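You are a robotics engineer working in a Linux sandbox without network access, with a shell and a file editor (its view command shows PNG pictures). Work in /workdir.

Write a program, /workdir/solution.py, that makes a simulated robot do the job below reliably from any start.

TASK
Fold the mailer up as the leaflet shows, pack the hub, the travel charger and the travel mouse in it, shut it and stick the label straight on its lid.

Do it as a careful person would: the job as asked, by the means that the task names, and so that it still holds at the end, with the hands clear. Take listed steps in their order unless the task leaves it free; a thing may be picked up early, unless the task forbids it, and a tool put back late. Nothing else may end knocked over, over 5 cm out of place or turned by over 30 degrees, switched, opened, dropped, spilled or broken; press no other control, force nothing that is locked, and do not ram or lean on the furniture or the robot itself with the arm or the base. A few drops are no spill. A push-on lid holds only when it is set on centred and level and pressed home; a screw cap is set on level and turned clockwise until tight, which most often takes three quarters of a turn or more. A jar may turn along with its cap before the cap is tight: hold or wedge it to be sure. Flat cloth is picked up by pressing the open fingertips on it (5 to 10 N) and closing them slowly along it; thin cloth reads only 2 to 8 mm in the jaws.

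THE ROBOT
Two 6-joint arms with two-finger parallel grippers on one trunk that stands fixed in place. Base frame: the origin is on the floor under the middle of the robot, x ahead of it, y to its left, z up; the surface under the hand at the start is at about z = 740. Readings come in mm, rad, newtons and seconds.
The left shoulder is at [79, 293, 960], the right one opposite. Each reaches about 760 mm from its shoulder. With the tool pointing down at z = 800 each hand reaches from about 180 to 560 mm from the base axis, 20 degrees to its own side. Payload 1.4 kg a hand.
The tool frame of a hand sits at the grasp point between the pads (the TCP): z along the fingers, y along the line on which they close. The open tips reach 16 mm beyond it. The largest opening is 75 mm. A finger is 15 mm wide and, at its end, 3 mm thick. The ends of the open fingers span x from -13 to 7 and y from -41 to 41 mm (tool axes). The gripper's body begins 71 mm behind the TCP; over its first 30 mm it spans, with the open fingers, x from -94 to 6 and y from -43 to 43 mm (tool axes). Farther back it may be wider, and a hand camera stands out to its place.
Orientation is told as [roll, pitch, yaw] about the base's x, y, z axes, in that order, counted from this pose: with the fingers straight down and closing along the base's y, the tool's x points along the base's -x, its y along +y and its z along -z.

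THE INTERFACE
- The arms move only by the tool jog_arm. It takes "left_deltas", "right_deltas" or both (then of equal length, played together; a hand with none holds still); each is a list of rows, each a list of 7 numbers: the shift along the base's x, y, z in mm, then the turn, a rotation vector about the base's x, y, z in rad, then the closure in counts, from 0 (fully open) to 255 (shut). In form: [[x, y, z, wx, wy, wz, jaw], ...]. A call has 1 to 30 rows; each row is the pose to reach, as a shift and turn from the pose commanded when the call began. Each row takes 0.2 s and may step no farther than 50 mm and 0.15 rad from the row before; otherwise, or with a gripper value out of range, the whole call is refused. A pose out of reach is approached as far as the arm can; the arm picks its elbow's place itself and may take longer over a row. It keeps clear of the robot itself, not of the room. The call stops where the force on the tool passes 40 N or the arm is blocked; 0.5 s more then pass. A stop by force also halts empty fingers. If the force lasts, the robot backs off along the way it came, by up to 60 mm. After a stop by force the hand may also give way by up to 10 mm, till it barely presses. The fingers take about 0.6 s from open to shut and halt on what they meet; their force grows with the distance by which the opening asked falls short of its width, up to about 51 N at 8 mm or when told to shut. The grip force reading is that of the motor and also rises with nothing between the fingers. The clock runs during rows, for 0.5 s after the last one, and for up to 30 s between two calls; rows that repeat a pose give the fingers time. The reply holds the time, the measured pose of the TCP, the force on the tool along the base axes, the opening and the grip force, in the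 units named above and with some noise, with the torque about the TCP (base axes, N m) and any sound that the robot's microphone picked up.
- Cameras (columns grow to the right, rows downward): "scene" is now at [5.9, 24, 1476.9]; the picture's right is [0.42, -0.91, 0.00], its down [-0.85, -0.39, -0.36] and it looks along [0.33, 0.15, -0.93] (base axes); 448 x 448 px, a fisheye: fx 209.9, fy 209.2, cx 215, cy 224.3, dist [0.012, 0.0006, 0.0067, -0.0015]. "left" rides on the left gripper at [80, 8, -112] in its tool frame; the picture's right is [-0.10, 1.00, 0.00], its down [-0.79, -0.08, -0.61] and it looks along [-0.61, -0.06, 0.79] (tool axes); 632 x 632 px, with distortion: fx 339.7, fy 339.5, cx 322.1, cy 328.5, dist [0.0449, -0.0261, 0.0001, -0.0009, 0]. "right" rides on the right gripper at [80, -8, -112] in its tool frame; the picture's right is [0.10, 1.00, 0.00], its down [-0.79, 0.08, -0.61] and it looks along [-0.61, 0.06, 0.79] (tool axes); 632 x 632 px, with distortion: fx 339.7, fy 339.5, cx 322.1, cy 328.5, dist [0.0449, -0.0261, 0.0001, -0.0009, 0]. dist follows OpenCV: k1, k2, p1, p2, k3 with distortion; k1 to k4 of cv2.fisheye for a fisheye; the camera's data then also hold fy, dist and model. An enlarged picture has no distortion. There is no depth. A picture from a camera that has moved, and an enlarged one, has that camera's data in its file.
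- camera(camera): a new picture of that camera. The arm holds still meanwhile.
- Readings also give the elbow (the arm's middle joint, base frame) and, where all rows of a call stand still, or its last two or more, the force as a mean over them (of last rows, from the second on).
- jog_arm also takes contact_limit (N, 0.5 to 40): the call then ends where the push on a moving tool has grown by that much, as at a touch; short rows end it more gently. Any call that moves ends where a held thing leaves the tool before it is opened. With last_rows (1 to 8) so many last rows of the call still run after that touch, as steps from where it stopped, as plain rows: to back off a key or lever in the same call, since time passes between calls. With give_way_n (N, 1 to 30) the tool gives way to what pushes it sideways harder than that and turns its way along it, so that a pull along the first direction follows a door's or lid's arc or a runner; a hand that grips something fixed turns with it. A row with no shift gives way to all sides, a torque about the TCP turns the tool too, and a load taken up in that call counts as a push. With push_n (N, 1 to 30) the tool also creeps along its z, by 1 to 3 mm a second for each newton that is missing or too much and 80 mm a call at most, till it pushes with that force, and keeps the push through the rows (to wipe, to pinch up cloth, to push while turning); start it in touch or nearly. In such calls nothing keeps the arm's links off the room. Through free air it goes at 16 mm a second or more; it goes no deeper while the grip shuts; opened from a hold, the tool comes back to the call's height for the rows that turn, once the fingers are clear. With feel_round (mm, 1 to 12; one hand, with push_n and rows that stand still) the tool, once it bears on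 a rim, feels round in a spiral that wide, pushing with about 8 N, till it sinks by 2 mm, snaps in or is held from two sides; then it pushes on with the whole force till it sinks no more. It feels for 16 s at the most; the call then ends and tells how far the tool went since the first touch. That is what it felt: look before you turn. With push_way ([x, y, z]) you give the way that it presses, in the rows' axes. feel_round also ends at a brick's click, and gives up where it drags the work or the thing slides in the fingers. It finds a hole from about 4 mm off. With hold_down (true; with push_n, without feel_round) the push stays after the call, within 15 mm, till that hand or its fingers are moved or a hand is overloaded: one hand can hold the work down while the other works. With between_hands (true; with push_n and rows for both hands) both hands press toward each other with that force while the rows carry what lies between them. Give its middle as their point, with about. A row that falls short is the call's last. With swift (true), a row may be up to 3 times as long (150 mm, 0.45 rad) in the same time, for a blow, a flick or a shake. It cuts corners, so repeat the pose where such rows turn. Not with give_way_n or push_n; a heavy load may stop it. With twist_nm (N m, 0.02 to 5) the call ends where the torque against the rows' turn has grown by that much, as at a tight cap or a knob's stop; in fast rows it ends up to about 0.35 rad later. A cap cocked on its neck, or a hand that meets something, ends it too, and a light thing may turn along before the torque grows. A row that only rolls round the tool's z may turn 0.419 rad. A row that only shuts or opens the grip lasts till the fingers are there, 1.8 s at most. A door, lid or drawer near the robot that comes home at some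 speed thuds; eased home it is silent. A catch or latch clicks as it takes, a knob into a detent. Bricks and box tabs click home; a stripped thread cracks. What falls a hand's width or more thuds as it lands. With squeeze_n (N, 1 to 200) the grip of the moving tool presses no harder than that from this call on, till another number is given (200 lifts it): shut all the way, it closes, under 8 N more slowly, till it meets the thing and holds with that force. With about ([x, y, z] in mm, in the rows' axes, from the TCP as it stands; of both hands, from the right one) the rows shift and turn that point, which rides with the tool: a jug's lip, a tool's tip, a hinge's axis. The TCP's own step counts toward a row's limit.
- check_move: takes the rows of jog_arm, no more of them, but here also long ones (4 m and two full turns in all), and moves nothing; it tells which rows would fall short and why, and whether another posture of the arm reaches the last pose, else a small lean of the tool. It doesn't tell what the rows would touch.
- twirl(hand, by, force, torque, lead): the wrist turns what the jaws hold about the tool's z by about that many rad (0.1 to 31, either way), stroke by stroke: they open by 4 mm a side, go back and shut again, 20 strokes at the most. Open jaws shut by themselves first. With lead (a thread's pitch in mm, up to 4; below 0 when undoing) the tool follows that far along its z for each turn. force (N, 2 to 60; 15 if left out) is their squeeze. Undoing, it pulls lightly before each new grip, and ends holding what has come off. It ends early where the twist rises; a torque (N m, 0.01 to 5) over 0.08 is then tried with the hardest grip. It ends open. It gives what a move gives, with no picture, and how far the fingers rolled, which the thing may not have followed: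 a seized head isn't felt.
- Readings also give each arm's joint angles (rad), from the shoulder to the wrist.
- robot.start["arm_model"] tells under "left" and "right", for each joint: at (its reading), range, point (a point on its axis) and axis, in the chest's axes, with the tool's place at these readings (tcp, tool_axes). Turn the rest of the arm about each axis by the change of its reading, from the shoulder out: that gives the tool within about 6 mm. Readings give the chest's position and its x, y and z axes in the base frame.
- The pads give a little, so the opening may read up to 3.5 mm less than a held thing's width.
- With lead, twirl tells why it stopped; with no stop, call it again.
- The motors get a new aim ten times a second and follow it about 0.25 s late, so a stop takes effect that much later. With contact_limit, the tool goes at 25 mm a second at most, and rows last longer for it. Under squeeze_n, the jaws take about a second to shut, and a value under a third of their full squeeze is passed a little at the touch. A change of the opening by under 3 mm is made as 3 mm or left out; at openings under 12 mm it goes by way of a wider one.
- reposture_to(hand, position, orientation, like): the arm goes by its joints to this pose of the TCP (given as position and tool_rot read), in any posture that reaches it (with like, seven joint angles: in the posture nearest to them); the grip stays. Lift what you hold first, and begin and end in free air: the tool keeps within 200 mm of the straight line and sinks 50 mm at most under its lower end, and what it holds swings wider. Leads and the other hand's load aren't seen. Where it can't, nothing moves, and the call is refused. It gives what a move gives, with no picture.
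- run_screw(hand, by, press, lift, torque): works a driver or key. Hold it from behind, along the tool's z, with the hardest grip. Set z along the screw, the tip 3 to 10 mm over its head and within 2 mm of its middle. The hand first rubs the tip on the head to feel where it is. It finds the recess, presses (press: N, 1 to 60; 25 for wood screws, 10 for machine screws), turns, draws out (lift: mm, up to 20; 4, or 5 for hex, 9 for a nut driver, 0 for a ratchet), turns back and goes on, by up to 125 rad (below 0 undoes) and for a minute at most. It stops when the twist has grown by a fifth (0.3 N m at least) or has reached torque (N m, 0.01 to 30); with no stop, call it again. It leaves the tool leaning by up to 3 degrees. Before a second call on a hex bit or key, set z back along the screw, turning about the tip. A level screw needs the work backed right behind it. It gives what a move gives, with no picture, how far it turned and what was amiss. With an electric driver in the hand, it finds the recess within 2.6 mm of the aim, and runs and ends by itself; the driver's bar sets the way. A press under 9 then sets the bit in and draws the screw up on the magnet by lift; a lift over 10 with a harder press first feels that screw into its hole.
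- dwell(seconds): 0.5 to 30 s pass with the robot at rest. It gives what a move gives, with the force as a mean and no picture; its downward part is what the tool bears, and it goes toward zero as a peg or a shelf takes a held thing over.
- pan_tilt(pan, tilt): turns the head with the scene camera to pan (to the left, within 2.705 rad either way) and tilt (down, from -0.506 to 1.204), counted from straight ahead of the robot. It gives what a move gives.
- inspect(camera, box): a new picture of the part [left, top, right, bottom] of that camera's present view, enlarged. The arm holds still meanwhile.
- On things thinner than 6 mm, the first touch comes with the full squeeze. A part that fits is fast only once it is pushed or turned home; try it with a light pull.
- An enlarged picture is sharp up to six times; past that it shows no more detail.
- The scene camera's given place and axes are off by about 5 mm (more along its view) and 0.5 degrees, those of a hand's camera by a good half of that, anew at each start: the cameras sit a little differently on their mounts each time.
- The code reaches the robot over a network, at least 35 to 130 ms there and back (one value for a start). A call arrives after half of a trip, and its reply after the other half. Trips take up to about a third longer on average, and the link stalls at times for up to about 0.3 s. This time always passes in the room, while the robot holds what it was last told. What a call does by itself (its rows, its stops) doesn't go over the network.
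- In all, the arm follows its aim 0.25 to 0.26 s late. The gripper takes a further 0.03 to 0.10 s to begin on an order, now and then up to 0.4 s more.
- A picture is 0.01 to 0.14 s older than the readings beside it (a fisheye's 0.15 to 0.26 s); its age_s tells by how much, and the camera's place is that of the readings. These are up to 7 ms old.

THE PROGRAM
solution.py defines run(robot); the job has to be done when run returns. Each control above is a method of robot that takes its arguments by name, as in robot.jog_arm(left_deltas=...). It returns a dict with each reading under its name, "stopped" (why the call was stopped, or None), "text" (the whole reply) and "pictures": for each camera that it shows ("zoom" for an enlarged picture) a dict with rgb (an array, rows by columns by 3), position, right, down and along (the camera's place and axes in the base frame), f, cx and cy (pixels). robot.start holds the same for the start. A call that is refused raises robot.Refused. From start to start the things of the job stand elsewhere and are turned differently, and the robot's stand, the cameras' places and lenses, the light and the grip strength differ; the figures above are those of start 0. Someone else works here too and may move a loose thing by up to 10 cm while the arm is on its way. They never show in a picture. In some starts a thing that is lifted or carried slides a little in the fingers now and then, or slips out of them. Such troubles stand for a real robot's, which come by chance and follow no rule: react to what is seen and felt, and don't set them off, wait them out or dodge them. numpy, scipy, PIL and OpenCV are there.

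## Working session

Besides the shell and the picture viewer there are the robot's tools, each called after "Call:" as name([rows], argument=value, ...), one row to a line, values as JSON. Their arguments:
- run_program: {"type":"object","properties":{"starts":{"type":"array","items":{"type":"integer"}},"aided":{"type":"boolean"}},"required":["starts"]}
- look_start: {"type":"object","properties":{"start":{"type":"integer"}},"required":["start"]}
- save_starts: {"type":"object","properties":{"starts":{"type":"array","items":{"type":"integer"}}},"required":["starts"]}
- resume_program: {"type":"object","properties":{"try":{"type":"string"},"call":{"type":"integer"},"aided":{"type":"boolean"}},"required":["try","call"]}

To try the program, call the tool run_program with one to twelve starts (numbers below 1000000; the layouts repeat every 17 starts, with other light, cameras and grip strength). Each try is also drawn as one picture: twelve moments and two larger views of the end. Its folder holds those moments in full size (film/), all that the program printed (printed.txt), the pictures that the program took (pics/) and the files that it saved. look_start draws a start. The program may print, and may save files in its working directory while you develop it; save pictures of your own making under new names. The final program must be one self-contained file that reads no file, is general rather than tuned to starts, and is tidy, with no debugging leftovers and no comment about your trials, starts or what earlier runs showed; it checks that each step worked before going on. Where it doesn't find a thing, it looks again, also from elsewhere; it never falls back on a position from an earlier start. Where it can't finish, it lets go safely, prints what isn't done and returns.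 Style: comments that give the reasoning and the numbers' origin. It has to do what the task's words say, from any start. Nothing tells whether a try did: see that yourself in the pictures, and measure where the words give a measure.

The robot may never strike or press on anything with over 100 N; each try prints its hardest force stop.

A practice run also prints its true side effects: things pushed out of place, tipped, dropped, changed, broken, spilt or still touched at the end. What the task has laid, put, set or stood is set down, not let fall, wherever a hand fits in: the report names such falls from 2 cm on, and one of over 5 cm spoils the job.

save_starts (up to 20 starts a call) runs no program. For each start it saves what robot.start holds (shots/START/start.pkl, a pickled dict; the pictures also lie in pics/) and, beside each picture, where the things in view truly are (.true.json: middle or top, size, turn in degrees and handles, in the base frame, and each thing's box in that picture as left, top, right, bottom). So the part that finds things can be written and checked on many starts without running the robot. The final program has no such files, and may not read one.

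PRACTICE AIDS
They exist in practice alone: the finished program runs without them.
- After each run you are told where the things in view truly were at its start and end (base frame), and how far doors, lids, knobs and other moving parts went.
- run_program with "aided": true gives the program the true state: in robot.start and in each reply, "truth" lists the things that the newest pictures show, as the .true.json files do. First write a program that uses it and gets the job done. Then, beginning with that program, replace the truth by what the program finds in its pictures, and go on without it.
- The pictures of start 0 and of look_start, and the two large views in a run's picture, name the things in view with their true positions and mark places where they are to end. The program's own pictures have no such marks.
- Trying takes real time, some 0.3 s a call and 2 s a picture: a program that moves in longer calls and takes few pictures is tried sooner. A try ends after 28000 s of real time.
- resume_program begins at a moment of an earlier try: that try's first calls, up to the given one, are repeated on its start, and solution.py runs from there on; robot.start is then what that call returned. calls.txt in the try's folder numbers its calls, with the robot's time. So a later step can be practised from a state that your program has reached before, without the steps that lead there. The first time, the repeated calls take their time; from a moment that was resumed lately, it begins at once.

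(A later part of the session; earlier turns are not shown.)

Call:
run_program(starts=[151,152,153,154,155,156,157,158,159,160,161,162])

```text
start 151: the program ran to its end; ended at 1080 s after 669 calls; force stops 0; side effects: none; picture: runs/122_start151/film.png
truly, at the start (base frame, mm): mailer middle [440.0, -98.0, 741.0], turned 162.0 degrees; hub middle [528.0, 287.0, 748.0], turned 153.0 degrees; mailer inside top [439.0, -102.0, 743.0], turned 162.0 degrees; travel charger middle [486.0, -411.0, 751.0], turned 11.0 degrees; travel mouse middle [326.0, 215.0, 752.0], turned -22.0 degrees; label middle [600.0, -354.0, 815.0], turned -86.0 degrees; mailer right inner wall middle [255.0, -38.0, 741.0], turned to 0.0 degrees (shut 90.0, open 0.0); mailer right front ear middle [347.0, 20.0, 741.0], turned to -0.0 degrees (shut 90.0, open 0.0); mailer right wall top middle [284.0, -48.0, 741.0], turned to 0.0 degrees (shut 90.0, open 0.0); mailer right outer wall middle [315.0, -58.0, 741.0], turned to -0.0 degrees (shut 90.0, open 0.0); mailer right back ear middle [296.0, -140.0, 741.0], turned to 0.0 degrees (shut 90.0, open 0.0); mailer front wall middle [466.0, -18.0, 741.0], turned to 0.0 degrees (shut 90.0, open 0.0); mailer back wall middle [414.0, -180.0, 741.0], turned to -0.0 degrees (shut 90.0, open 0.0); mailer tuck flap middle [364.0, -335.0, 741.0], turned to -0.0 degrees (shut 90.0, open 0.0); mailer right lid wing middle [281.0, -225.0, 741.0], turned to 0.0 degrees (shut 90.0, open 0.0); orange clip caddy middle [290.0, 350.0, 759.0], turned -84.0 degrees
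truly, at the end (base frame, mm): mailer middle [362.0, -9.0, 741.0], turned -79.0 degrees; label middle [363.0, -32.0, 801.0], turned -80.0 degrees; orange clip caddy middle [290.0, 350.0, 759.0], turned -84.0 degrees; mailer right wall top middle [380.0, -108.0, 799.0], turned to 80.1 degrees (shut 90.0, open 0.0); mailer right front ear middle [349.0, -114.0, 769.0], turned to 89.5 degrees (shut 90.0, open 0.0); mailer left wall top middle [343.0, 89.0, 799.0], turned to 82.8 degrees (shut 90.0, open 0.0); mailer right outer wall middle [381.0, -111.0, 770.0], turned to 89.6 degrees (shut 90.0, open 0.0); mailer right lid wing middle [378.0, -100.0, 778.0], turned to 90.2 degrees (shut 90.0, open 0.0); mailer right inner wall middle [379.0, -104.0, 772.0], turned to 99.0 degrees (shut 90.0, open 0.0); mailer left outer wall middle [343.0, 92.0, 770.0], turned to 89.6 degrees (shut 90.0, open 0.0); mailer left front ear middle [312.0, 83.0, 769.0], turned to 89.5 degrees (shut 90.0, open 0.0); mailer left inner wall middle [344.0, 85.0, 771.0], turned to 96.4 degrees (shut 90.0, open 0.0); mailer left lid wing middle [344.0, 80.0, 778.0], turned to 92.8 degrees (shut 90.0, open 0.0); mailer left back ear middle [374.0, 95.0, 768.0], turned to 89.5 degrees (shut 90.0, open 0.0)
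truly, parts that move: mailer right inner wall turns from 90 (shut) to 0 (open) degrees: 0 at the start, 0 to 109.3 on the way, 99 at the end; mailer right front ear turns from 90 (shut) to 0 (open) degrees: -0 at the start, -29.1 to 147.4 on the way, 89.5 at the end; mailer right wall top turns from 90 (shut) to 0 (open) degrees: 0 at the start, -0.1 to 98.4 on the way, 80.1 at the end; mailer right outer wall turns from 90 (shut) to 0 (open) degrees: -0 at the start, -0 to 90.5 on the way, 89.6 at the end; mailer right back ear turns from 90 (shut) to 0 (open) degrees: 0 at the start, -1.1 to 148.3 on the way, 89.5 at the end; mailer front wall turns from 90 (shut) to 0 (open) degrees: 0 at the start, -0.6 to 148.7 on the way, 89.1 at the end; mailer back wall turns from 90 (shut) to 0 (open) degrees: -0 at the start, -1.7 to 91.4 on the way, 91.3 at the end; mailer tuck flap turns from 90 (shut) to 0 (open) degrees: -0 at the start, -0.3 to 112.2 on the way, 91.7 at the end
The mailer is folded, packed, shut and labelled.

start 152: the program ran to its end; ended at 930 s after 527 calls; force stops 0; side effects: none; picture: runs/122_start152/film.png
truly, at the start (base frame, mm): mailer middle [478.0, -76.0, 741.0], turned -122.0 degrees; hub middle [546.0, 299.0, 748.0], turned -76.0 degrees; mailer inside top [482.0, -78.0, 743.0], turned -122.0 degrees; travel charger middle [448.0, -389.0, 751.0], turned 128.0 degrees; travel mouse middle [392.0, 235.0, 752.0], turned 4.0 degrees; label middle [644.0, -365.0, 815.0], turned -122.0 degrees; mailer right front ear middle [341.0, -138.0, 741.0], turned to -0.0 degrees (shut 90.0, open 0.0); mailer front wall middle [406.0, -31.0, 741.0], turned to 0.0 degrees (shut 90.0, open 0.0); mailer right wall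 top middle [392.0, -215.0, 741.0], turned to 0.0 degrees (shut 90.0, open 0.0); mailer right outer wall middle [408.0, -188.0, 741.0], turned to -0.0 degrees (shut 90.0, open 0.0); mailer right inner wall middle [375.0, -242.0, 741.0], turned to 0.0 degrees (shut 90.0, open 0.0); mailer left front ear middle [473.0, 74.0, 741.0], turned to -0.0 degrees (shut 90.0, open 0.0); mailer right back ear middle [483.0, -226.0, 741.0], turned to 0.0 degrees (shut 90.0, open 0.0); mailer left outer wall middle [548.0, 36.0, 741.0], turned to -0.0 degrees (shut 90.0, open 0.0); mailer back wall middle [551.0, -121.0, 741.0], turned to -0.0 degrees (shut 90.0, open 0.0); mailer left wall top middle [565.0, 63.0, 741.0], turned to 0.0 degrees (shut 90.0, open 0.0)
truly, at the end (base frame, mm): mailer middle [373.0, 5.0, 741.0], turned -90.0 degrees; label middle [370.0, -19.0, 801.0], turned -91.0 degrees; orange clip caddy middle [390.0, 350.0, 759.0], turned -84.0 degrees; mailer left wall top middle [373.0, 106.0, 799.0], turned to 80.2 degrees (shut 90.0, open 0.0); mailer right wall top middle [373.0, -95.0, 799.0], turned to 80.3 degrees (shut 90.0, open 0.0); mailer left front ear middle [341.0, 106.0, 769.0], turned to 89.5 degrees (shut 90.0, open 0.0); mailer right front ear middle [341.0, -95.0, 769.0], turned to 89.5 degrees (shut 90.0, open 0.0); mailer left outer wall middle [373.0, 109.0, 770.0], turned to 89.6 degrees (shut 90.0, open 0.0); mailer right outer wall middle [373.0, -98.0, 770.0], turned to 89.6 degrees (shut 90.0, open 0.0); mailer left lid wing middle [372.0, 98.0, 778.0], turned to 89.1 degrees (shut 90.0, open 0.0); mailer left inner wall middle [373.0, 102.0, 772.0], turned to 99.0 degrees (shut 90.0, open 0.0); mailer right lid wing middle [372.0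, -87.0, 778.0], turned to 89.2 degrees (shut 90.0, open 0.0); mailer right inner wall middle [373.0, -91.0, 772.0], turned to 98.9 degrees (shut 90.0, open 0.0); mailer left back ear middle [404.0, 105.0, 768.0], turned to 89.5 degrees (shut 90.0, open 0.0)
truly, parts that move: mailer right front ear turns from 90 (shut) to 0 (open) degrees: -0 at the start, -31.3 to 147.3 on the way, 89.5 at the end; mailer front wall turns from 90 (shut) to 0 (open) degrees: 0 at the start, -1.4 to 149.3 on the way, 89.1 at the end; mailer right wall top turns from 90 (shut) to 0 (open) degrees: 0 at the start, -0.1 to 98.9 on the way, 80.3 at the end; mailer right outer wall turns from 90 (shut) to 0 (open) degrees: -0 at the start, -0.1 to 90.4 on the way, 89.6 at the end; mailer right inner wall turns from 90 (shut) to 0 (open) degrees: 0 at the start, 0 to 107.7 on the way, 98.9 at the end; mailer left front ear turns from 90 (shut) to 0 (open) degrees: -0 at the start, -14.4 to 153.9 on the way, 89.5 at the end; mailer right back ear turns from 90 (shut) to 0 (open) degrees: 0 at the start, -1.1 to 145.3 on the way, 89.5 at the end; mailer left outer wall turns from 90 (shut) to 0 (open) degrees: -0 at the start, -0.1 to 90.4 on the way, 89.6 at the end
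The mailer is folded, packed, shut and labelled.

start 153: the program ran to its end; ended at 949 s after 563 calls; force stops 0; side effects: none; picture: runs/122_start153/film.png
truly, at the start (base frame, mm): mailer middle [472.0, 67.0, 741.0], turned 54.0 degrees; hub middle [414.0, 405.0, 748.0], turned -14.0 degrees; mailer inside top [469.0, 69.0, 743.0], turned 54.0 degrees; travel charger middle [306.0, -186.0, 751.0], turned -113.0 degrees; travel mouse middle [600.0, 321.0, 752.0], turned -124.0 degrees; label middle [531.0, -356.0, 815.0], turned -105.0 degrees; mailer lid middle [336.0, 166.0, 741.0], turned to -0.0 degrees (shut 90.0, open 0.0); mailer tuck flap middle [272.0, 212.0, 741.0], turned to -0.0 degrees (shut 90.0, open 0.0); mailer left lid wing middle [269.0, 75.0, 741.0], turned to 0.0 degrees (shut 90.0, open 0.0); mailer back wall middle [403.0, 117.0, 741.0], turned to -0.0 degrees (shut 90.0, open 0.0); mailer left back ear middle [331.0, 15.0, 741.0], turned to 0.0 degrees (shut 90.0, open 0.0); mailer right lid wing middle [402.0, 257.0, 741.0], turned to 0.0 degrees (shut 90.0, open 0.0); mailer right back ear middle [478.0, 217.0, 741.0], turned to 0.0 degrees (shut 90.0, open 0.0); mailer left outer wall middle [395.0, -40.0, 741.0], turned to -0.0 degrees (shut 90.0, open 0.0); orange clip caddy middle [290.0, 400.0, 759.0], turned -84.0 degrees; mailer left wall top middle [376.0, -66.0, 741.0], turned to 0.0 degrees (shut 90.0, open 0.0)
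truly, at the end (base frame, mm): mailer middle [361.0, -10.0, 741.0], turned -89.0 degrees; travel charger middle [349.0, -55.0, 754.0], turned -91.0 degrees; label middle [361.0, -31.0, 801.0], turned -89.0 degrees; orange clip caddy middle [290.0, 400.0, 759.0], turned -84.0 degrees; label feeder middle [554.0, -368.0, 777.0], turned -98.0 degrees; mailer right wall top middle [362.0, -111.0, 799.0], turned to 81.0 degrees (shut 90.0, open 0.0); mailer right front ear middle [330.0, -111.0, 769.0], turned to 89.5 degrees (shut 90.0, open 0.0); mailer right outer wall middle [362.0, -114.0, 770.0], turned to 89.6 degrees (shut 90.0, open 0.0); mailer right lid wing middle [361.0, -102.0, 778.0], turned to 90.2 degrees (shut 90.0, open 0.0); mailer right inner wall middle [362.0, -107.0, 772.0], turned to 98.2 degrees (shut 90.0, open 0.0); mailer left wall top middle [360.0, 90.0, 799.0], turned to 79.9 degrees (shut 90.0, open 0.0); mailer left front ear middle [328.0, 89.0, 769.0], turned to 89.5 degrees (shut 90.0, open 0.0); mailer left outer wall middle [360.0, 93.0, 770.0], turned to 89.6 degrees (shut 90.0, open 0.0); mailer left lid wing middle [359.0, 82.0, 778.0], turned to 89.3 degrees (shut 90.0, open 0.0); mailer left inner wall middle [360.0, 86.0, 772.0], turned to 99.3 degrees (shut 90.0, open 0.0)
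truly, parts that move: mailer lid turns from 90 (shut) to 0 (open) degrees: -0 at the start, -22.6 to 88.2 on the way, 87.9 at the end; mailer tuck flap turns from 90 (shut) to 0 (open) degrees: -0 at the start, -0.6 to 111.2 on the way, 91.6 at the end; mailer left lid wing turns from 90 (shut) to 0 (open) degrees: 0 at the start, -2.8 to 150.6 on the way, 89.3 at the end; mailer back wall turns from 90 (shut) to 0 (open) degrees: -0 at the start, -0.5 to 91.4 on the way, 91.3 at the end; mailer left back ear turns from 90 (shut) to 0 (open) degrees: 0 at the start, -1.1 to 149 on the way, 89.5 at the end; mailer right lid wing turns from 90 (shut) to 0 (open) degrees: 0 at the start, -5.6 to 152.8 on the way, 90.2 at the end; mailer right back ear turns from 90 (shut) to 0 (open) degrees: 0 at the start, -5.3 to 146.9 on the way, 89.5 at the end; mailer left outer wall turns from 90 (shut) to 0 (open) degrees: -0 at the start, -0 to 90.4 on the way, 89.6 at the end
The mailer is folded, packed, shut and labelled.

start 154: the program ran to its end; ended at 1025 s after 572 calls; force stops 0; side effects: none; picture: runs/122_start154/film.png
truly, at the start (base frame, mm): mailer middle [419.0, 37.0, 741.0], turned -91.0 degrees; hub middle [558.0, 265.0, 748.0], turned -106.0 degrees; mailer inside top [423.0, 37.0, 743.0], turned -91.0 degrees; travel charger middle [346.0, -248.0, 751.0], turned -26.0 degrees; travel mouse middle [473.0, 427.0, 752.0], turned -119.0 degrees; label middle [657.0, -173.0, 815.0], turned -52.0 degrees; mailer right front ear middle [333.0, -86.0, 741.0], turned to -0.0 degrees (shut 90.0, open 0.0); orange clip caddy middle [340.0, 450.0, 759.0], turned -84.0 degrees; mailer right outer wall middle [417.0, -95.0, 741.0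], turned to -0.0 degrees (shut 90.0, open 0.0); mailer right wall top middle [416.0, -127.0, 741.0], turned to 0.0 degrees (shut 90.0, open 0.0); mailer right inner wall middle [416.0, -158.0, 741.0], turned to 0.0 degrees (shut 90.0, open 0.0); mailer front wall middle [334.0, 39.0, 741.0], turned to 0.0 degrees (shut 90.0, open 0.0); mailer right back ear middle [500.0, -89.0, 741.0], turned to 0.0 degrees (shut 90.0, open 0.0); mailer back wall middle [504.0, 36.0, 741.0], turned to -0.0 degrees (shut 90.0, open 0.0); mailer left front ear middle [337.0, 163.0, 741.0], turned to -0.0 degrees (shut 90.0, open 0.0); mailer right lid wing middle [586.0, -78.0, 741.0], turned to 0.0 degrees (shut 90.0, open 0.0)
truly, at the end (base frame, mm): mailer middle [358.0, 8.0, 741.0], turned -89.0 degrees; label middle [357.0, -14.0, 801.0], turned -90.0 degrees; orange clip caddy middle [340.0, 450.0, 759.0], turned -84.0 degrees; mailer left wall top middle [357.0, 108.0, 799.0], turned to 80.8 degrees (shut 90.0, open 0.0); mailer left front ear middle [325.0, 108.0, 769.0], turned to 89.5 degrees (shut 90.0, open 0.0); mailer left outer wall middle [357.0, 112.0, 770.0], turned to 89.6 degrees (shut 90.0, open 0.0); mailer left inner wall middle [357.0, 104.0, 772.0], turned to 98.4 degrees (shut 90.0, open 0.0); mailer left lid wing middle [356.0, 99.0, 778.0], turned to 93.6 degrees (shut 90.0, open 0.0); mailer right wall top middle [359.0, -92.0, 799.0], turned to 80.6 degrees (shut 90.0, open 0.0); mailer left back ear middle [388.0, 108.0, 768.0], turned to 89.5 degrees (shut 90.0, open 0.0); mailer right front ear middle [327.0, -92.0, 769.0], turned to 89.5 degrees (shut 90.0, open 0.0); mailer right outer wall middle [359.0, -95.0, 770.0], turned to 89.6 degrees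 (shut 90.0, open 0.0); mailer right lid wing middle [358.0, -84.0, 778.0], turned to 88.9 degrees (shut 90.0, open 0.0); mailer right inner wall middle [359.0, -88.0, 772.0], turned to 98.5 degrees (shut 90.0, open 0.0)
truly, parts that move: mailer right front ear turns from 90 (shut) to 0 (open) degrees: -0 at the start, -13.4 to 149.1 on the way, 89.5 at the end; mailer right outer wall turns from 90 (shut) to 0 (open) degrees: -0 at the start, -0 to 90.5 on the way, 89.6 at the end; mailer right wall top turns from 90 (shut) to 0 (open) degrees: 0 at the start, -0.2 to 99.1 on the way, 80.6 at the end; mailer right inner wall turns from 90 (shut) to 0 (open) degrees: 0 at the start, 0 to 109.1 on the way, 98.5 at the end; mailer front wall turns from 90 (shut) to 0 (open) degrees: 0 at the start, 0 to 148.7 on the way, 89.1 at the end; mailer right back ear turns from 90 (shut) to 0 (open) degrees: 0 at the start, -4.8 to 147.8 on the way, 89.5 at the end; mailer back wall turns from 90 (shut) to 0 (open) degrees: -0 at the start, -1.2 to 91.4 on the way, 91.3 at the end; mailer left front ear turns from 90 (shut) to 0 (open) degrees: -0 at the start, -29 to 155.1 on the way, 89.5 at the end
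The mailer is folded, packed, shut and labelled.

start 155: the program ran to its end; ended at 1242 s after 773 calls; force stops 1, the hardest at 46 N; side effects: none; picture: runs/122_start155/film.png
truly, at the start (base frame, mm): mailer middle [435.0, 22.0, 741.0], turned 164.0 degrees; hub middle [351.0, 223.0, 748.0], turned -82.0 degrees; mailer inside top [434.0, 18.0, 743.0], turned 164.0 degrees; travel charger middle [322.0, -296.0, 751.0], turned -152.0 degrees; travel mouse middle [535.0, 248.0, 752.0], turned -135.0 degrees; label middle [488.0, -443.0, 815.0], turned -71.0 degrees; mailer right front ear middle [337.0, 136.0, 741.0], turned to -0.0 degrees (shut 90.0, open 0.0); mailer tuck flap middle [367.0, -217.0, 741.0], turned to -0.0 degrees (shut 90.0, open 0.0); mailer right outer wall middle [308.0, 57.0, 741.0], turned to -0.0 degrees (shut 90.0, open 0.0); mailer right wall top middle [277.0, 66.0, 741.0], turned to 0.0 degrees (shut 90.0, open 0.0); mailer right inner wall middle [247.0, 74.0, 741.0], turned to 0.0 degrees (shut 90.0, open 0.0); mailer lid middle [389.0, -141.0, 741.0], turned to -0.0 degrees (shut 90.0, open 0.0); mailer right lid wing middle [280.0, -111.0, 741.0], turned to 0.0 degrees (shut 90.0, open 0.0); mailer right back ear middle [292.0, -25.0, 741.0], turned to 0.0 degrees (shut 90.0, open 0.0); mailer front wall middle [458.0, 103.0, 741.0], turned to 0.0 degrees (shut 90.0, open 0.0); mailer left lid wing middle [497.0, -172.0, 741.0], turned to 0.0 degrees (shut 90.0, open 0.0)
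truly, at the end (base frame, mm): mailer middle [375.0, -11.0, 741.0], turned -70.0 degrees; label middle [385.0, -31.0, 801.0], turned -71.0 degrees; orange clip caddy middle [290.0, 350.0, 759.0], turned -84.0 degrees; label feeder middle [518.0, -428.0, 777.0], turned -75.0 degrees; mailer right front ear middle [380.0, -116.0, 769.0], turned to 89.5 degrees (shut 90.0, open 0.0); mailer right wall top middle [410.0, -105.0, 799.0], turned to 80.3 degrees (shut 90.0, open 0.0); mailer left wall top middle [341.0, 83.0, 799.0], turned to 80.4 degrees (shut 90.0, open 0.0); mailer right outer wall middle [411.0, -108.0, 770.0], turned to 89.6 degrees (shut 90.0, open 0.0); mailer right lid wing middle [406.0, -97.0, 778.0], turned to 90.0 degrees (shut 90.0, open 0.0); mailer left outer wall middle [339.0, 86.0, 770.0], turned to 89.6 degrees (shut 90.0, open 0.0); mailer right inner wall middle [409.0, -101.0, 772.0], turned to 98.8 degrees (shut 90.0, open 0.0); mailer left back ear middle [370.0, 94.0, 768.0], turned to 89.5 degrees (shut 90.0, open 0.0); mailer left inner wall middle [342.0, 80.0, 772.0], turned to 98.8 degrees (shut 90.0, open 0.0); mailer left front ear middle [311.0, 72.0, 769.0], turned to 89.5 degrees (shut 90.0, open 0.0); mailer left lid wing middle [343.0, 73.0, 779.0], turned to 95.4 degrees (shut 90.0, open 0.0)
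truly, parts that move: mailer right front ear turns from 90 (shut) to 0 (open) degrees: -0 at the start, -26 to 148.4 on the way, 89.5 at the end; mailer tuck flap turns from 90 (shut) to 0 (open) degrees: -0 at the start, -0.2 to 114 on the way, 91.7 at the end; mailer right outer wall turns from 90 (shut) to 0 (open) degrees: -0 at the start, -0.1 to 90.5 on the way, 89.6 at the end; mailer right wall top turns from 90 (shut) to 0 (open) degrees: 0 at the start, -0.1 to 99 on the way, 80.3 at the end; mailer right inner wall turns from 90 (shut) to 0 (open) degrees: 0 at the start, 0 to 109.1 on the way, 98.8 at the end; mailer lid turns from 90 (shut) to 0 (open) degrees: -0 at the start, -25.3 to 88.2 on the way, 87.9 at the end; mailer right lid wing turns from 90 (shut) to 0 (open) degrees: 0 at the start, -2.9 to 152.4 on the way, 90 at the end; mailer right back ear turns from 90 (shut) to 0 (open) degrees: 0 at the start, -1 to 152.1 on the way, 89.5 at the end
Trying again, as a move ended early (out of reach).
The mailer is folded, packed, shut and labelled.

start 156: the program ran to its end; ended at 1047 s after 676 calls; force stops 0; side effects: none; picture: runs/122_start156/film.png
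truly, at the start (base frame, mm): mailer middle [315.0, -21.0, 741.0], turned -85.0 degrees; hub middle [334.0, 278.0, 748.0], turned 172.0 degrees; mailer inside top [319.0, -21.0, 743.0], turned -85.0 degrees; travel charger middle [288.0, -392.0, 751.0], turned -67.0 degrees; travel mouse middle [526.0, 177.0, 752.0], turned -99.0 degrees; label middle [393.0, -411.0, 815.0], turned -112.0 degrees; mailer right inner wall middle [332.0, -215.0, 741.0], turned to 0.0 degrees (shut 90.0, open 0.0); mailer left front ear middle [220.0, 96.0, 741.0], turned to -0.0 degrees (shut 90.0, open 0.0); mailer left outer wall middle [303.0, 110.0, 741.0], turned to -0.0 degrees (shut 90.0, open 0.0); mailer right wall top middle [329.0, -184.0, 741.0], turned to 0.0 degrees (shut 90.0, open 0.0); mailer left wall top middle [300.0, 142.0, 741.0], turned to 0.0 degrees (shut 90.0, open 0.0); mailer right outer wall middle [327.0, -153.0, 741.0], turned to -0.0 degrees (shut 90.0, open 0.0); mailer front wall middle [230.0, -29.0, 741.0], turned to 0.0 degrees (shut 90.0, open 0.0); mailer right front ear middle [243.0, -153.0, 741.0], turned to -0.0 degrees (shut 90.0, open 0.0); mailer left inner wall middle [297.0, 173.0, 741.0], turned to 0.0 degrees (shut 90.0, open 0.0); mailer left back ear middle [387.0, 111.0, 741.0], turned to 0.0 degrees (shut 90.0, open 0.0)
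truly, at the end (base frame, mm): mailer middle [367.0, 32.0, 741.0], turned -86.0 degrees; label middle [367.0, 12.0, 801.0], turned -86.0 degrees; orange clip caddy middle [290.0, 350.0, 759.0], turned -84.0 degrees; label feeder middle [415.0, -422.0, 777.0], turned -107.0 degrees; mailer left wall top middle [359.0, 132.0, 799.0], turned to 80.0 degrees (shut 90.0, open 0.0); mailer left front ear middle [327.0, 129.0, 769.0], turned to 89.5 degrees (shut 90.0, open 0.0); mailer left outer wall middle [359.0, 135.0, 770.0], turned to 89.6 degrees (shut 90.0, open 0.0); mailer left lid wing middle [359.0, 123.0, 778.0], turned to 92.1 degrees (shut 90.0, open 0.0); mailer left inner wall middle [359.0, 128.0, 772.0], turned to 99.2 degrees (shut 90.0, open 0.0); mailer left back ear middle [390.0, 134.0, 768.0], turned to 89.5 degrees (shut 90.0, open 0.0); mailer right wall top middle [375.0, -68.0, 799.0], turned to 80.2 degrees (shut 90.0, open 0.0); mailer right front ear middle [343.0, -71.0, 769.0], turned to 89.5 degrees (shut 90.0, open 0.0)
truly, parts that move: mailer right inner wall turns from 90 (shut) to 0 (open) degrees: 0 at the start, 0 to 113.3 on the way, 99 at the end; mailer left front ear turns from 90 (shut) to 0 (open) degrees: -0 at the start, -12 to 146.8 on the way, 89.5 at the end; mailer left outer wall turns from 90 (shut) to 0 (open) degrees: -0 at the start, -0 to 90.5 on the way, 89.6 at the end; mailer right wall top turns from 90 (shut) to 0 (open) degrees: 0 at the start, -0.2 to 99.3 on the way, 80.2 at the end; mailer left wall top turns from 90 (shut) to 0 (open) degrees: 0 at the start, -0.2 to 98.7 on the way, 80 at the end; mailer right outer wall turns from 90 (shut) to 0 (open) degrees: -0 at the start, -0 to 90.5 on the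 way, 89.6 at the end; mailer front wall turns from 90 (shut) to 0 (open) degrees: 0 at the start, -0.1 to 147.8 on the way, 89.1 at the end; mailer right front ear turns from 90 (shut) to 0 (open) degrees: -0 at the start, -27.2 to 157 on the way, 89.5 at the end
The mailer is folded, packed, shut and labelled.

start 157: the program ran to its end; ended at 994 s after 569 calls; force stops 0; side effects: none; picture: runs/122_start157/film.png
truly, at the start (base frame, mm): mailer middle [394.0, -4.0, 741.0], turned -104.0 degrees; hub middle [432.0, 314.0, 748.0], turned 101.0 degrees; mailer inside top [397.0, -5.0, 743.0], turned -104.0 degrees; travel charger middle [374.0, -386.0, 751.0], turned -171.0 degrees; travel mouse middle [529.0, 340.0, 752.0], turned -67.0 degrees; label middle [494.0, -256.0, 815.0], turned -119.0 degrees; mailer right front ear middle [282.0, -105.0, 741.0], turned to -0.0 degrees (shut 90.0, open 0.0); mailer left front ear middle [343.0, 137.0, 741.0], turned to -0.0 degrees (shut 90.0, open 0.0); mailer right outer wall middle [361.0, -132.0, 741.0], turned to -0.0 degrees (shut 90.0, open 0.0); mailer right wall top middle [354.0, -163.0, 741.0], turned to 0.0 degrees (shut 90.0, open 0.0); mailer right inner wall middle [346.0, -194.0, 741.0], turned to 0.0 degrees (shut 90.0, open 0.0); mailer front wall middle [311.0, 16.0, 741.0], turned to 0.0 degrees (shut 90.0, open 0.0); mailer left outer wall middle [426.0, 124.0, 741.0], turned to -0.0 degrees (shut 90.0, open 0.0); mailer left wall top middle [433.0, 155.0, 741.0], turned to 0.0 degrees (shut 90.0, open 0.0); mailer right back ear middle [444.0, -146.0, 741.0], turned to 0.0 degrees (shut 90.0, open 0.0); mailer left inner wall middle [441.0, 185.0, 741.0],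 turned to 0.0 degrees (shut 90.0, open 0.0)
truly, at the end (base frame, mm): mailer middle [363.0, -6.0, 741.0], turned -89.0 degrees; travel charger middle [351.0, -50.0, 754.0], turned -90.0 degrees; label middle [361.0, -25.0, 801.0], turned -89.0 degrees; orange clip caddy middle [340.0, 400.0, 759.0], turned -84.0 degrees; label feeder middle [511.0, -277.0, 777.0], turned -109.0 degrees; mailer right wall top middle [364.0, -106.0, 799.0], turned to 80.4 degrees (shut 90.0, open 0.0); mailer right front ear middle [332.0, -107.0, 769.0], turned to 89.5 degrees (shut 90.0, open 0.0); mailer left wall top middle [361.0, 94.0, 799.0], turned to 81.8 degrees (shut 90.0, open 0.0); mailer right outer wall middle [364.0, -110.0, 770.0], turned to 89.6 degrees (shut 90.0, open 0.0); mailer right lid wing middle [363.0, -98.0, 778.0], turned to 90.1 degrees (shut 90.0, open 0.0); mailer right inner wall middle [364.0, -103.0, 772.0], turned to 98.8 degrees (shut 90.0, open 0.0); mailer left front ear middle [329.0, 93.0, 769.0], turned to 89.5 degrees (shut 90.0, open 0.0); mailer left outer wall middle [361.0, 97.0, 770.0], turned to 89.6 degrees (shut 90.0, open 0.0); mailer left inner wall middle [361.0, 90.0, 771.0], turned to 97.4 degrees (shut 90.0, open 0.0); mailer left lid wing middle [360.0, 85.0, 778.0], turned to 92.2 degrees (shut 90.0, open 0.0); mailer left back ear middle [392.0, 94.0, 768.0], turned to 89.5 degrees (shut 90.0, open 0.0)
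truly, parts that move: mailer right front ear turns from 90 (shut) to 0 (open) degrees: -0 at the start, -30.5 to 146.5 on the way, 89.5 at the end; mailer left front ear turns from 90 (shut) to 0 (open) degrees: -0 at the start, -13.8 to 157.5 on the way, 89.5 at the end; mailer right outer wall turns from 90 (shut) to 0 (open) degrees: -0 at the start, -0 to 90.4 on the way, 89.6 at the end; mailer right wall top turns from 90 (shut) to 0 (open) degrees: 0 at the start, -0.2 to 98.8 on the way, 80.4 at the end; mailer right inner wall turns from 90 (shut) to 0 (open) degrees: 0 at the start, 0 to 108.1 on the way, 98.8 at the end; mailer front wall turns from 90 (shut) to 0 (open) degrees: 0 at the start, -0.8 to 149.1 on the way, 89.1 at the end; mailer left outer wall turns from 90 (shut) to 0 (open) degrees: -0 at the start, -0 to 90.5 on the way, 89.6 at the end; mailer left wall top turns from 90 (shut) to 0 (open) degrees: 0 at the start, -0.2 to 98.2 on the way, 81.8 at the end
The mailer is folded, packed, shut and labelled.

start 158: the program ran to its end; ended at 1053 s after 668 calls; force stops 0; side effects: none; picture: runs/122_start158/film.png
truly, at the start (base frame, mm): mailer middle [480.0, 81.0, 741.0], turned 146.0 degrees; hub middle [422.0, 402.0, 748.0], turned 172.0 degrees; mailer inside top [477.0, 78.0, 743.0], turned 146.0 degrees; travel charger middle [316.0, -321.0, 751.0], turned -165.0 degrees; travel mouse middle [503.0, 289.0, 752.0], turned 77.0 degrees; label middle [515.0, -237.0, 815.0], turned -97.0 degrees; mailer right inner wall middle [317.0, 189.0, 741.0], turned to 0.0 degrees (shut 90.0, open 0.0); mailer right wall top middle [343.0, 172.0, 741.0], turned to 0.0 degrees (shut 90.0, open 0.0); mailer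 right outer wall middle [370.0, 154.0, 741.0], turned to -0.0 degrees (shut 90.0, open 0.0); mailer right back ear middle [329.0, 80.0, 741.0], turned to 0.0 degrees (shut 90.0, open 0.0); mailer tuck flap middle [342.0, -126.0, 741.0], turned to -0.0 degrees (shut 90.0, open 0.0); mailer right lid wing middle [292.0, 2.0, 741.0], turned to 0.0 degrees (shut 90.0, open 0.0); mailer lid middle [386.0, -59.0, 741.0], turned to -0.0 degrees (shut 90.0, open 0.0); mailer right front ear middle [422.0, 220.0, 741.0], turned to -0.0 degrees (shut 90.0, open 0.0); mailer back wall middle [432.0, 10.0, 741.0], turned to -0.0 degrees (shut 90.0, open 0.0); orange clip caddy middle [290.0, 400.0, 759.0], turned -84.0 degrees
truly, at the end (base frame, mm): mailer middle [361.0, -11.0, 741.0], turned -88.0 degrees; label middle [361.0, -31.0, 801.0], turned -88.0 degrees; orange clip caddy middle [290.0, 400.0, 759.0], turned -84.0 degrees; mailer right wall top middle [364.0, -111.0, 799.0], turned to 80.2 degrees (shut 90.0, open 0.0); mailer right front ear middle [332.0, -112.0, 769.0], turned to 89.5 degrees (shut 90.0, open 0.0); mailer left wall top middle [358.0, 90.0, 799.0], turned to 80.5 degrees (shut 90.0, open 0.0); mailer right outer wall middle [364.0, -114.0, 770.0], turned to 89.6 degrees (shut 90.0, open 0.0); mailer right inner wall middle [364.0, -107.0, 772.0], turned to 99.0 degrees (shut 90.0, open 0.0); mailer right lid wing middle [363.0, -102.0, 778.0], turned to 92.3 degrees (shut 90.0, open 0.0); mailer left front ear middle [326.0, 89.0, 769.0], turned to 89.5 degrees (shut 90.0, open 0.0); mailer left outer wall middle [358.0, 93.0, 770.0], turned to 89.6 degrees (shut 90.0, open 0.0); label feeder middle [552.0, -241.0, 777.0], turned -97.0 degrees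; mailer left inner wall middle [359.0, 86.0, 772.0], turned to 98.7 degrees (shut 90.0, open 0.0); mailer left lid wing middle [358.0, 81.0, 778.0], turned to 91.6 degrees (shut 90.0, open 0.0); mailer left back ear middle [389.0, 90.0, 768.0], turned to 89.5 degrees (shut 90.0, open 0.0)
truly, parts that move: mailer right inner wall turns from 90 (shut) to 0 (open) degrees: 0 at the start, 0 to 109.8 on the way, 99 at the end; mailer right wall top turns from 90 (shut) to 0 (open) degrees: 0 at the start, -0.2 to 98.3 on the way, 80.2 at the end; mailer right outer wall turns from 90 (shut) to 0 (open) degrees: -0 at the start, -0 to 90.5 on the way, 89.6 at the end; mailer right back ear turns from 90 (shut) to 0 (open) degrees: 0 at the start, -1 to 150.7 on the way, 89.5 at the end; mailer tuck flap turns from 90 (shut) to 0 (open) degrees: -0 at the start, -0 to 113.2 on the way, 91.7 at the end; mailer right lid wing turns from 90 (shut) to 0 (open) degrees: 0 at the start, -5.1 to 156.4 on the way, 92.3 at the end; mailer lid turns from 90 (shut) to 0 (open) degrees: -0 at the start, -24.8 to 88.3 on the way, 87.9 at the end; mailer right front ear turns from 90 (shut) to 0 (open) degrees: -0 at the start, -32.6 to 148.4 on the way, 89.5 at the end
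The mailer is folded, packed, shut and labelled.

start 159: the program ran to its end; ended at 1009 s after 576 calls; force stops 0; side effects: none; picture: runs/122_start159/film.png
truly, at the start (base frame, mm): mailer middle [457.0, -67.0, 741.0], turned -159.0 degrees; hub middle [565.0, 141.0, 748.0], turned -79.0 degrees; mailer inside top [459.0, -71.0, 743.0], turned -159.0 degrees; travel charger middle [391.0, -544.0, 751.0], turned 140.0 degrees; travel mouse middle [327.0, 118.0, 752.0], turned -66.0 degrees; label middle [643.0, -379.0, 815.0], turned -118.0 degrees; mailer right front ear middle [310.0, -35.0, 741.0], turned to -0.0 degrees (shut 90.0, open 0.0); mailer front wall middle [426.0, 12.0, 741.0], turned to 0.0 degrees (shut 90.0, open 0.0); mailer right outer wall middle [334.0, -115.0, 741.0], turned to -0.0 degrees (shut 90.0, open 0.0); mailer right wall top middle [304.0, -127.0, 741.0], turned to 0.0 degrees (shut 90.0, open 0.0); mailer right inner wall middle [275.0, -138.0, 741.0], turned to 0.0 degrees (shut 90.0, open 0.0); orange clip caddy middle [340.0, 250.0, 759.0], turned -84.0 degrees; mailer right back ear middle [371.0, -190.0, 741.0], turned to 0.0 degrees (shut 90.0, open 0.0); mailer left front ear middle [543.0, 56.0, 741.0], turned to -0.0 degrees (shut 90.0, open 0.0); mailer back wall middle [488.0, -146.0, 741.0], turned to -0.0 degrees (shut 90.0, open 0.0); mailer left outer wall middle [580.0, -19.0, 741.0], turned to -0.0 degrees (shut 90.0, open 0.0)
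truly, at the end (base frame, mm): mailer middle [365.0, -6.0, 741.0], turned -85.0 degrees; travel charger middle [356.0, -49.0, 754.0], turned 94.0 degrees; label middle [366.0, -29.0, 801.0], turned -85.0 degrees; orange clip caddy middle [340.0, 250.0, 759.0], turned -84.0 degrees; mailer right wall top middle [374.0, -106.0, 799.0], turned to 80.5 degrees (shut 90.0, open 0.0); mailer right front ear middle [342.0, -109.0, 769.0], turned to 89.5 degrees (shut 90.0, open 0.0); mailer left wall top middle [355.0, 94.0, 799.0], turned to 79.9 degrees (shut 90.0, open 0.0); mailer right outer wall middle [374.0, -109.0, 770.0], turned to 89.6 degrees (shut 90.0, open 0.0); mailer right inner wall middle [374.0, -102.0, 772.0], turned to 98.7 degrees (shut 90.0, open 0.0); mailer right lid wing middle [372.0, -96.0, 778.0], turned to 93.5 degrees (shut 90.0, open 0.0); mailer left front ear middle [323.0, 91.0, 769.0], turned to 89.5 degrees (shut 90.0, open 0.0); mailer left outer wall middle [355.0, 97.0, 770.0], turned to 89.6 degrees (shut 90.0, open 0.0); mailer left lid wing middle [355.0, 86.0, 778.0], turned to 88.8 degrees (shut 90.0, open 0.0); mailer left inner wall middle [355.0, 90.0, 772.0], turned to 99.2 degrees (shut 90.0, open 0.0); mailer left back ear middle [386.0, 97.0, 768.0], turned to 89.5 degrees (shut 90.0, open 0.0)
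truly, parts that move: mailer right front ear turns from 90 (shut) to 0 (open) degrees: -0 at the start, -35.6 to 150.1 on the way, 89.5 at the end; mailer front wall turns from 90 (shut) to 0 (open) degrees: 0 at the start, -0.9 to 150.3 on the way, 89.1 at the end; mailer right outer wall turns from 90 (shut) to 0 (open) degrees: -0 at the start, -0 to 90.5 on the way, 89.6 at the end; mailer right wall top turns from 90 (shut) to 0 (open) degrees: 0 at the start, -0.1 to 99.4 on the way, 80.5 at the end; mailer right inner wall turns from 90 (shut) to 0 (open) degrees: 0 at the start, 0 to 100.9 on the way, 98.7 at the end; mailer right back ear turns from 90 (shut) to 0 (open) degrees: 0 at the start, -1.1 to 148.6 on the way, 89.5 at the end; mailer left front ear turns from 90 (shut) to 0 (open) degrees: -0 at the start, -16.5 to 155.1 on the way, 89.5 at the end; mailer back wall turns from 90 (shut) to 0 (open) degrees: -0 at the start, -2.2 to 91.4 on the way, 91.3 at the end
The mailer is folded, packed, shut and labelled.

start 160: the program ran to its end; ended at 914 s after 550 calls; force stops 0; side effects: none; picture: runs/122_start160/film.png
truly, at the start (base frame, mm): mailer middle [358.0, -92.0, 741.0], turned -104.0 degrees; hub middle [520.0, 311.0, 748.0], turned -163.0 degrees; mailer inside top [362.0, -93.0, 743.0], turned -104.0 degrees; travel charger middle [306.0, -412.0, 751.0], turned -144.0 degrees; travel mouse middle [523.0, 188.0, 752.0], turned -72.0 degrees; label middle [630.0, -369.0, 815.0], turned -87.0 degrees; mailer right outer wall middle [326.0, -220.0, 741.0], turned to -0.0 degrees (shut 90.0, open 0.0); mailer right wall top middle [318.0, -250.0, 741.0], turned to 0.0 degrees (shut 90.0, open 0.0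); mailer left front ear middle [307.0, 50.0, 741.0], turned to -0.0 degrees (shut 90.0, open 0.0); mailer right inner wall middle [311.0, -281.0, 741.0], turned to 0.0 degrees (shut 90.0, open 0.0); mailer right back ear middle [409.0, -233.0, 741.0], turned to 0.0 degrees (shut 90.0, open 0.0); mailer right front ear middle [247.0, -192.0, 741.0], turned to -0.0 degrees (shut 90.0, open 0.0); mailer left inner wall middle [406.0, 98.0, 741.0], turned to 0.0 degrees (shut 90.0, open 0.0); mailer left wall top middle [398.0, 67.0, 741.0], turned to 0.0 degrees (shut 90.0, open 0.0); mailer left outer wall middle [390.0, 36.0, 741.0], turned to -0.0 degrees (shut 90.0, open 0.0); mailer back wall middle [441.0, -112.0, 741.0], turned to -0.0 degrees (shut 90.0, open 0.0)
truly, at the end (base frame, mm): mailer middle [363.0, -7.0, 741.0], turned -90.0 degrees; label middle [362.0, -26.0, 801.0], turned -90.0 degrees; orange clip caddy middle [340.0, 300.0, 759.0], turned -84.0 degrees; mailer right wall top middle [363.0, -107.0, 799.0], turned to 80.7 degrees (shut 90.0, open 0.0); mailer left wall top middle [362.0, 93.0, 799.0], turned to 81.8 degrees (shut 90.0, open 0.0); mailer right front ear middle [331.0, -107.0, 769.0], turned to 89.5 degrees (shut 90.0, open 0.0); mailer right outer wall middle [363.0, -110.0, 770.0], turned to 89.6 degrees (shut 90.0, open 0.0); mailer left front ear middle [330.0, 93.0, 769.0], turned to 89.5 degrees (shut 90.0, open 0.0); mailer right lid wing middle [362.0, -99.0, 778.0], turned to 90.2 degrees (shut 90.0, open 0.0); mailer right inner wall middle [363.0, -103.0, 772.0], turned to 98.5 degrees (shut 90.0, open 0.0); mailer left outer wall middle [362.0, 97.0, 770.0], turned to 89.6 degrees (shut 90.0, open 0.0); mailer left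 inner wall middle [362.0, 90.0, 771.0], turned to 97.4 degrees (shut 90.0, open 0.0); mailer left lid wing middle [361.0, 84.0, 778.0], turned to 92.5 degrees (shut 90.0, open 0.0); mailer left back ear middle [393.0, 93.0, 768.0], turned to 89.5 degrees (shut 90.0, open 0.0)
truly, parts that move: mailer right outer wall turns from 90 (shut) to 0 (open) degrees: -0 at the start, -0.1 to 90.5 on the way, 89.6 at the end; mailer right wall top turns from 90 (shut) to 0 (open) degrees: 0 at the start, -0.1 to 98.9 on the way, 80.7 at the end; mailer left front ear turns from 90 (shut) to 0 (open) degrees: -0 at the start, -16.1 to 156.4 on the way, 89.5 at the end; mailer right inner wall turns from 90 (shut) to 0 (open) degrees: 0 at the start, 0 to 105.2 on the way, 98.5 at the end; mailer right back ear turns from 90 (shut) to 0 (open) degrees: 0 at the start, -1 to 147.7 on the way, 89.5 at the end; mailer right front ear turns from 90 (shut) to 0 (open) degrees: -0 at the start, -35.5 to 149.1 on the way, 89.5 at the end; mailer left inner wall turns from 90 (shut) to 0 (open) degrees: 0 at the start, 0 to 104.2 on the way, 97.4 at the end; mailer left wall top turns from 90 (shut) to 0 (open) degrees: 0 at the start, -0.2 to 99.4 on the way, 81.8 at the end
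The mailer is folded, packed, shut and labelled.

start 161: the program ran to its end; ended at 1035 s after 696 calls; force stops 0; side effects: none; picture: runs/122_start161/film.png
truly, at the start (base frame, mm): mailer middle [412.0, -159.0, 741.0], turned 19.0 degrees; hub middle [399.0, 338.0, 748.0], turned -67.0 degrees; mailer inside top [410.0, -156.0, 743.0], turned 19.0 degrees; travel charger middle [299.0, -445.0, 751.0], turned -27.0 degrees; travel mouse middle [463.0, 470.0, 752.0], turned 97.0 degrees; label middle [388.0, -397.0, 815.0], turned -81.0 degrees; mailer tuck flap middle [330.0, 75.0, 741.0], turned to -0.0 degrees (shut 90.0, open 0.0); mailer left outer wall middle [287.0, -203.0, 741.0], turned to -0.0 degrees (shut 90.0, open 0.0); mailer left lid wing middle [249.0, -36.0, 741.0], turned to 0.0 degrees (shut 90.0, open 0.0); mailer left front ear middle [321.0, -279.0, 741.0], turned to -0.0 degrees (shut 90.0, open 0.0); mailer left wall top middle [257.0, -213.0, 741.0], turned to 0.0 degrees (shut 90.0, open 0.0); mailer lid middle [356.0, 0.0, 741.0], turned to -0.0 degrees (shut 90.0, open 0.0); mailer left inner wall middle [227.0, -223.0, 741.0], turned to 0.0 degrees (shut 90.0, open 0.0); mailer left back ear middle [266.0, -121.0, 741.0], turned to 0.0 degrees (shut 90.0, open 0.0); mailer front wall middle [439.0, -239.0, 741.0], turned to 0.0 degrees (shut 90.0, open 0.0); mailer back wall middle [384.0, -79.0, 741.0], turned to -0.0 degrees (shut 90.0, open 0.0)
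truly, at the end (base frame, mm): mailer middle [357.0, -10.0, 741.0], turned -76.0 degrees; label middle [362.0, -32.0, 801.0], turned -77.0 degrees; orange clip caddy middle [290.0, 350.0, 759.0], turned -84.0 degrees; label feeder middle [415.0, -383.0, 777.0], turned -90.0 degrees; mailer right wall top middle [380.0, -107.0, 799.0], turned to 80.9 degrees (shut 90.0, open 0.0); mailer left wall top middle [333.0, 88.0, 799.0], turned to 80.8 degrees (shut 90.0, open 0.0); mailer right front ear middle [349.0, -115.0, 769.0], turned to 89.5 degrees (shut 90.0, open 0.0); mailer right outer wall middle [381.0, -110.0, 770.0], turned to 89.6 degrees (shut 90.0, open 0.0); mailer left outer wall middle [333.0, 91.0, 770.0], turned to 89.6 degrees (shut 90.0, open 0.0); mailer right lid wing middle [377.0, -100.0, 778.0], turned to 89.7 degrees (shut 90.0, open 0.0); mailer right inner wall middle [379.0, -104.0, 772.0], turned to 98.3 degrees (shut 90.0, open 0.0); mailer left front ear middle [302.0, 80.0, 769.0], turned to 89.5 degrees (shut 90.0, open 0.0); mailer left inner wall middle [334.0, 84.0, 772.0], turned to 98.4 degrees (shut 90.0, open 0.0); mailer left back ear middle [364.0, 95.0, 768.0], turned to 89.5 degrees (shut 90.0, open 0.0); mailer left lid wing middle [334.0, 79.0, 778.0], turned to 92.0 degrees (shut 90.0, open 0.0)
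truly, parts that move: mailer tuck flap turns from 90 (shut) to 0 (open) degrees: -0 at the start, -0 to 113.9 on the way, 91.7 at the end; mailer left outer wall turns from 90 (shut) to 0 (open) degrees: -0 at the start, -0 to 90.5 on the way, 89.6 at the end; mailer left lid wing turns from 90 (shut) to 0 (open) degrees: 0 at the start, -2.2 to 155.3 on the way, 92 at the end; mailer left front ear turns from 90 (shut) to 0 (open) degrees: -0 at the start, -20.8 to 152 on the way, 89.5 at the end; mailer left wall top turns from 90 (shut) to 0 (open) degrees: 0 at the start, -0.2 to 98.8 on the way, 80.8 at the end; mailer lid turns from 90 (shut) to 0 (open) degrees: -0 at the start, -25.3 to 88.2 on the way, 87.9 at the end; mailer left inner wall turns from 90 (shut) to 0 (open) degrees: 0 at the start, 0 to 102.6 on the way, 98.4 at the end; mailer left back ear turns from 90 (shut) to 0 (open) degrees: 0 at the start, -5.2 to 149.8 on the way, 89.5 at the end
The mailer is folded, packed, shut and labelled.

start 162: the program ran to its end; ended at 982 s after 593 calls; force stops 0; side effects: none; picture: runs/122_start162/film.png
truly, at the start (base frame, mm): mailer middle [388.0, -196.0, 741.0], turned -109.0 degrees; hub middle [471.0, 413.0, 748.0], turned -112.0 degrees; mailer inside top [392.0, -197.0, 743.0], turned -109.0 degrees; travel charger middle [336.0, -501.0, 751.0], turned -22.0 degrees; travel mouse middle [318.0, 129.0, 752.0], turned 85.0 degrees; label middle [508.0, -458.0, 815.0], turned -121.0 degrees; mailer left front ear middle [350.0, -50.0, 741.0], turned to -0.0 degrees (shut 90.0, open 0.0); mailer left inner wall middle [452.0, -11.0, 741.0], turned to 0.0 degrees (shut 90.0, open 0.0); mailer left wall top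 middle [442.0, -41.0, 741.0], turned to 0.0 degrees (shut 90.0, open 0.0); mailer left outer wall middle [431.0, -71.0, 741.0], turned to -0.0 degrees (shut 90.0, open 0.0); mailer front wall middle [308.0, -168.0, 741.0], turned to 0.0 degrees (shut 90.0, open 0.0); mailer right inner wall middle [324.0, -380.0, 741.0], turned to 0.0 degrees (shut 90.0, open 0.0); orange clip caddy middle [290.0, 300.0, 759.0], turned -84.0 degrees; mailer right wall top middle [334.0, -350.0, 741.0], turned to 0.0 degrees (shut 90.0, open 0.0); mailer left back ear middle [508.0, -105.0, 741.0], turned to 0.0 degrees (shut 90.0, open 0.0); mailer right outer wall middle [344.0, -320.0, 741.0], turned to -0.0 degrees (shut 90.0, open 0.0)
truly, at the end (base frame, mm): mailer middle [358.0, -8.0, 741.0], turned -91.0 degrees; travel charger middle [346.0, -55.0, 754.0], turned 89.0 degrees; label middle [357.0, -32.0, 801.0], turned -91.0 degrees; orange clip caddy middle [290.0, 300.0, 759.0], turned -84.0 degrees; label feeder middle [526.0, -478.0, 777.0], turned -113.0 degrees; mailer right wall top middle [357.0, -109.0, 799.0], turned to 80.8 degrees (shut 90.0, open 0.0); mailer right front ear middle [325.0, -108.0, 769.0], turned to 89.5 degrees (shut 90.0, open 0.0); mailer right outer wall middle [357.0, -112.0, 770.0], turned to 89.6 degrees (shut 90.0, open 0.0); mailer right lid wing middle [356.0, -100.0, 778.0], turned to 90.0 degrees (shut 90.0, open 0.0); mailer right inner wall middle [357.0, -105.0, 772.0], turned to 98.4 degrees (shut 90.0, open 0.0); mailer left wall top middle [359.0, 92.0, 799.0], turned to 81.1 degrees (shut 90.0, open 0.0); mailer left front ear middle [327.0, 92.0, 769.0], turned to 89.5 degrees (shut 90.0, open 0.0); mailer left outer wall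 middle [359.0, 95.0, 770.0], turned to 89.6 degrees (shut 90.0, open 0.0); mailer left lid wing middle [358.0, 83.0, 778.0], turned to 90.4 degrees (shut 90.0, open 0.0); mailer left inner wall middle [359.0, 88.0, 772.0], turned to 98.1 degrees (shut 90.0, open 0.0); mailer left back ear middle [390.0, 91.0, 768.0], turned to 89.5 degrees (shut 90.0, open 0.0)
truly, parts that move: mailer left front ear turns from 90 (shut) to 0 (open) degrees: -0 at the start, -14 to 157.6 on the way, 89.5 at the end; mailer left inner wall turns from 90 (shut) to 0 (open) degrees: 0 at the start, 0 to 101.5 on the way, 98.1 at the end; mailer left wall top turns from 90 (shut) to 0 (open) degrees: 0 at the start, -0.2 to 98.9 on the way, 81.1 at the end; mailer left outer wall turns from 90 (shut) to 0 (open) degrees: -0 at the start, -0.1 to 90.5 on the way, 89.6 at the end; mailer front wall turns from 90 (shut) to 0 (open) degrees: 0 at the start, -1.1 to 149.1 on the way, 89.1 at the end; mailer right inner wall turns from 90 (shut) to 0 (open) degrees: 0 at the start, 0 to 113.7 on the way, 98.4 at the end; mailer right wall top turns from 90 (shut) to 0 (open) degrees: 0 at the start, -0.1 to 98.1 on the way, 80.8 at the end; mailer left back ear turns from 90 (shut) to 0 (open) degrees: 0 at the start, -4.9 to 147.3 on the way, 89.5 at the end
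The mailer is folded, packed, shut and labelled.
```

```bash
cd /workdir && cat dev/ends.py dev/goods.py && python dev/ends.py 122 && ls runs/122_start155 && ls runs/122_start155/pics | wc -l
```

```text
import sys,glob,cv2,numpy as np
ims=[]
for r in sorted(glob.glob('/workdir/runs/%s_*'%sys.argv[1]),key=lambda r:int(r.split('start')[-1])):
    f=cv2.imread(r+'/film.png');c=cv2.resize(f[500-0:600,1020:1220][0:0].copy() if False else f[440:540,1060:1180],(360,300),interpolation=cv2.INTER_CUBIC)
    cv2.putText(c,r.split('_')[-1],(4,16),0,.6,(0,255,255),1);ims.append(c)
while len(ims)%4: ims.append(ims[0]*0)
cv2.imwrite('/workdir/dev/a.png',np.vstack([np.hstack(ims[i:i+4]) for i in range(0,len(ims),4)]))
import sys;sys.path.insert(0,'/workdir/dev')
from harness import *
for r in [r for a in sys.argv[1:] for r in sorted(glob.glob(f'runs/{a}_*'))]:
    L=open(r+'/log.txt').read();m=re.search(r'--- 11 .*?\[(\d+)\]',L)
    if not m: continue
    for f in sorted(glob.glob(r+'/snaps/*survey.pkl'))[::-1]:
        if int(os.path.basename(f)[:4])>int(m[1]): continue
        T={t['name']:t for t in pickle.load(open(f,'rb'))['truth']}
        if all(g in T for g in GOODS): break
    b=T['mailer'];B=invert(on_table(*b['centre'][:2],b['yaw']+90));o=r[5:]
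    for g in GOODS:
        t=T[g];p=carry(B,t['centre']);h=wrap(t['yaw']-b['yaw']-90+90*(g!='hub')-BERTHS[g].heading,180)
        c=footprint(g,[p[0],p[1],h+BERTHS[g].heading])
        o+=f" | {g[-5:]} {p[0]:.0f},{p[1]:.0f},{p[2]:.0f} h{h:.0f} t{t['tilt']} x[{c[:,0].min():.0f},{c[:,0].max():.0f}]"
    s=re.findall(r'shut ([\d.]+).*lid=(\d+)',L);print(o,s)
calls.txt
film
film.png
pics
printed.txt
solution.py
258
```

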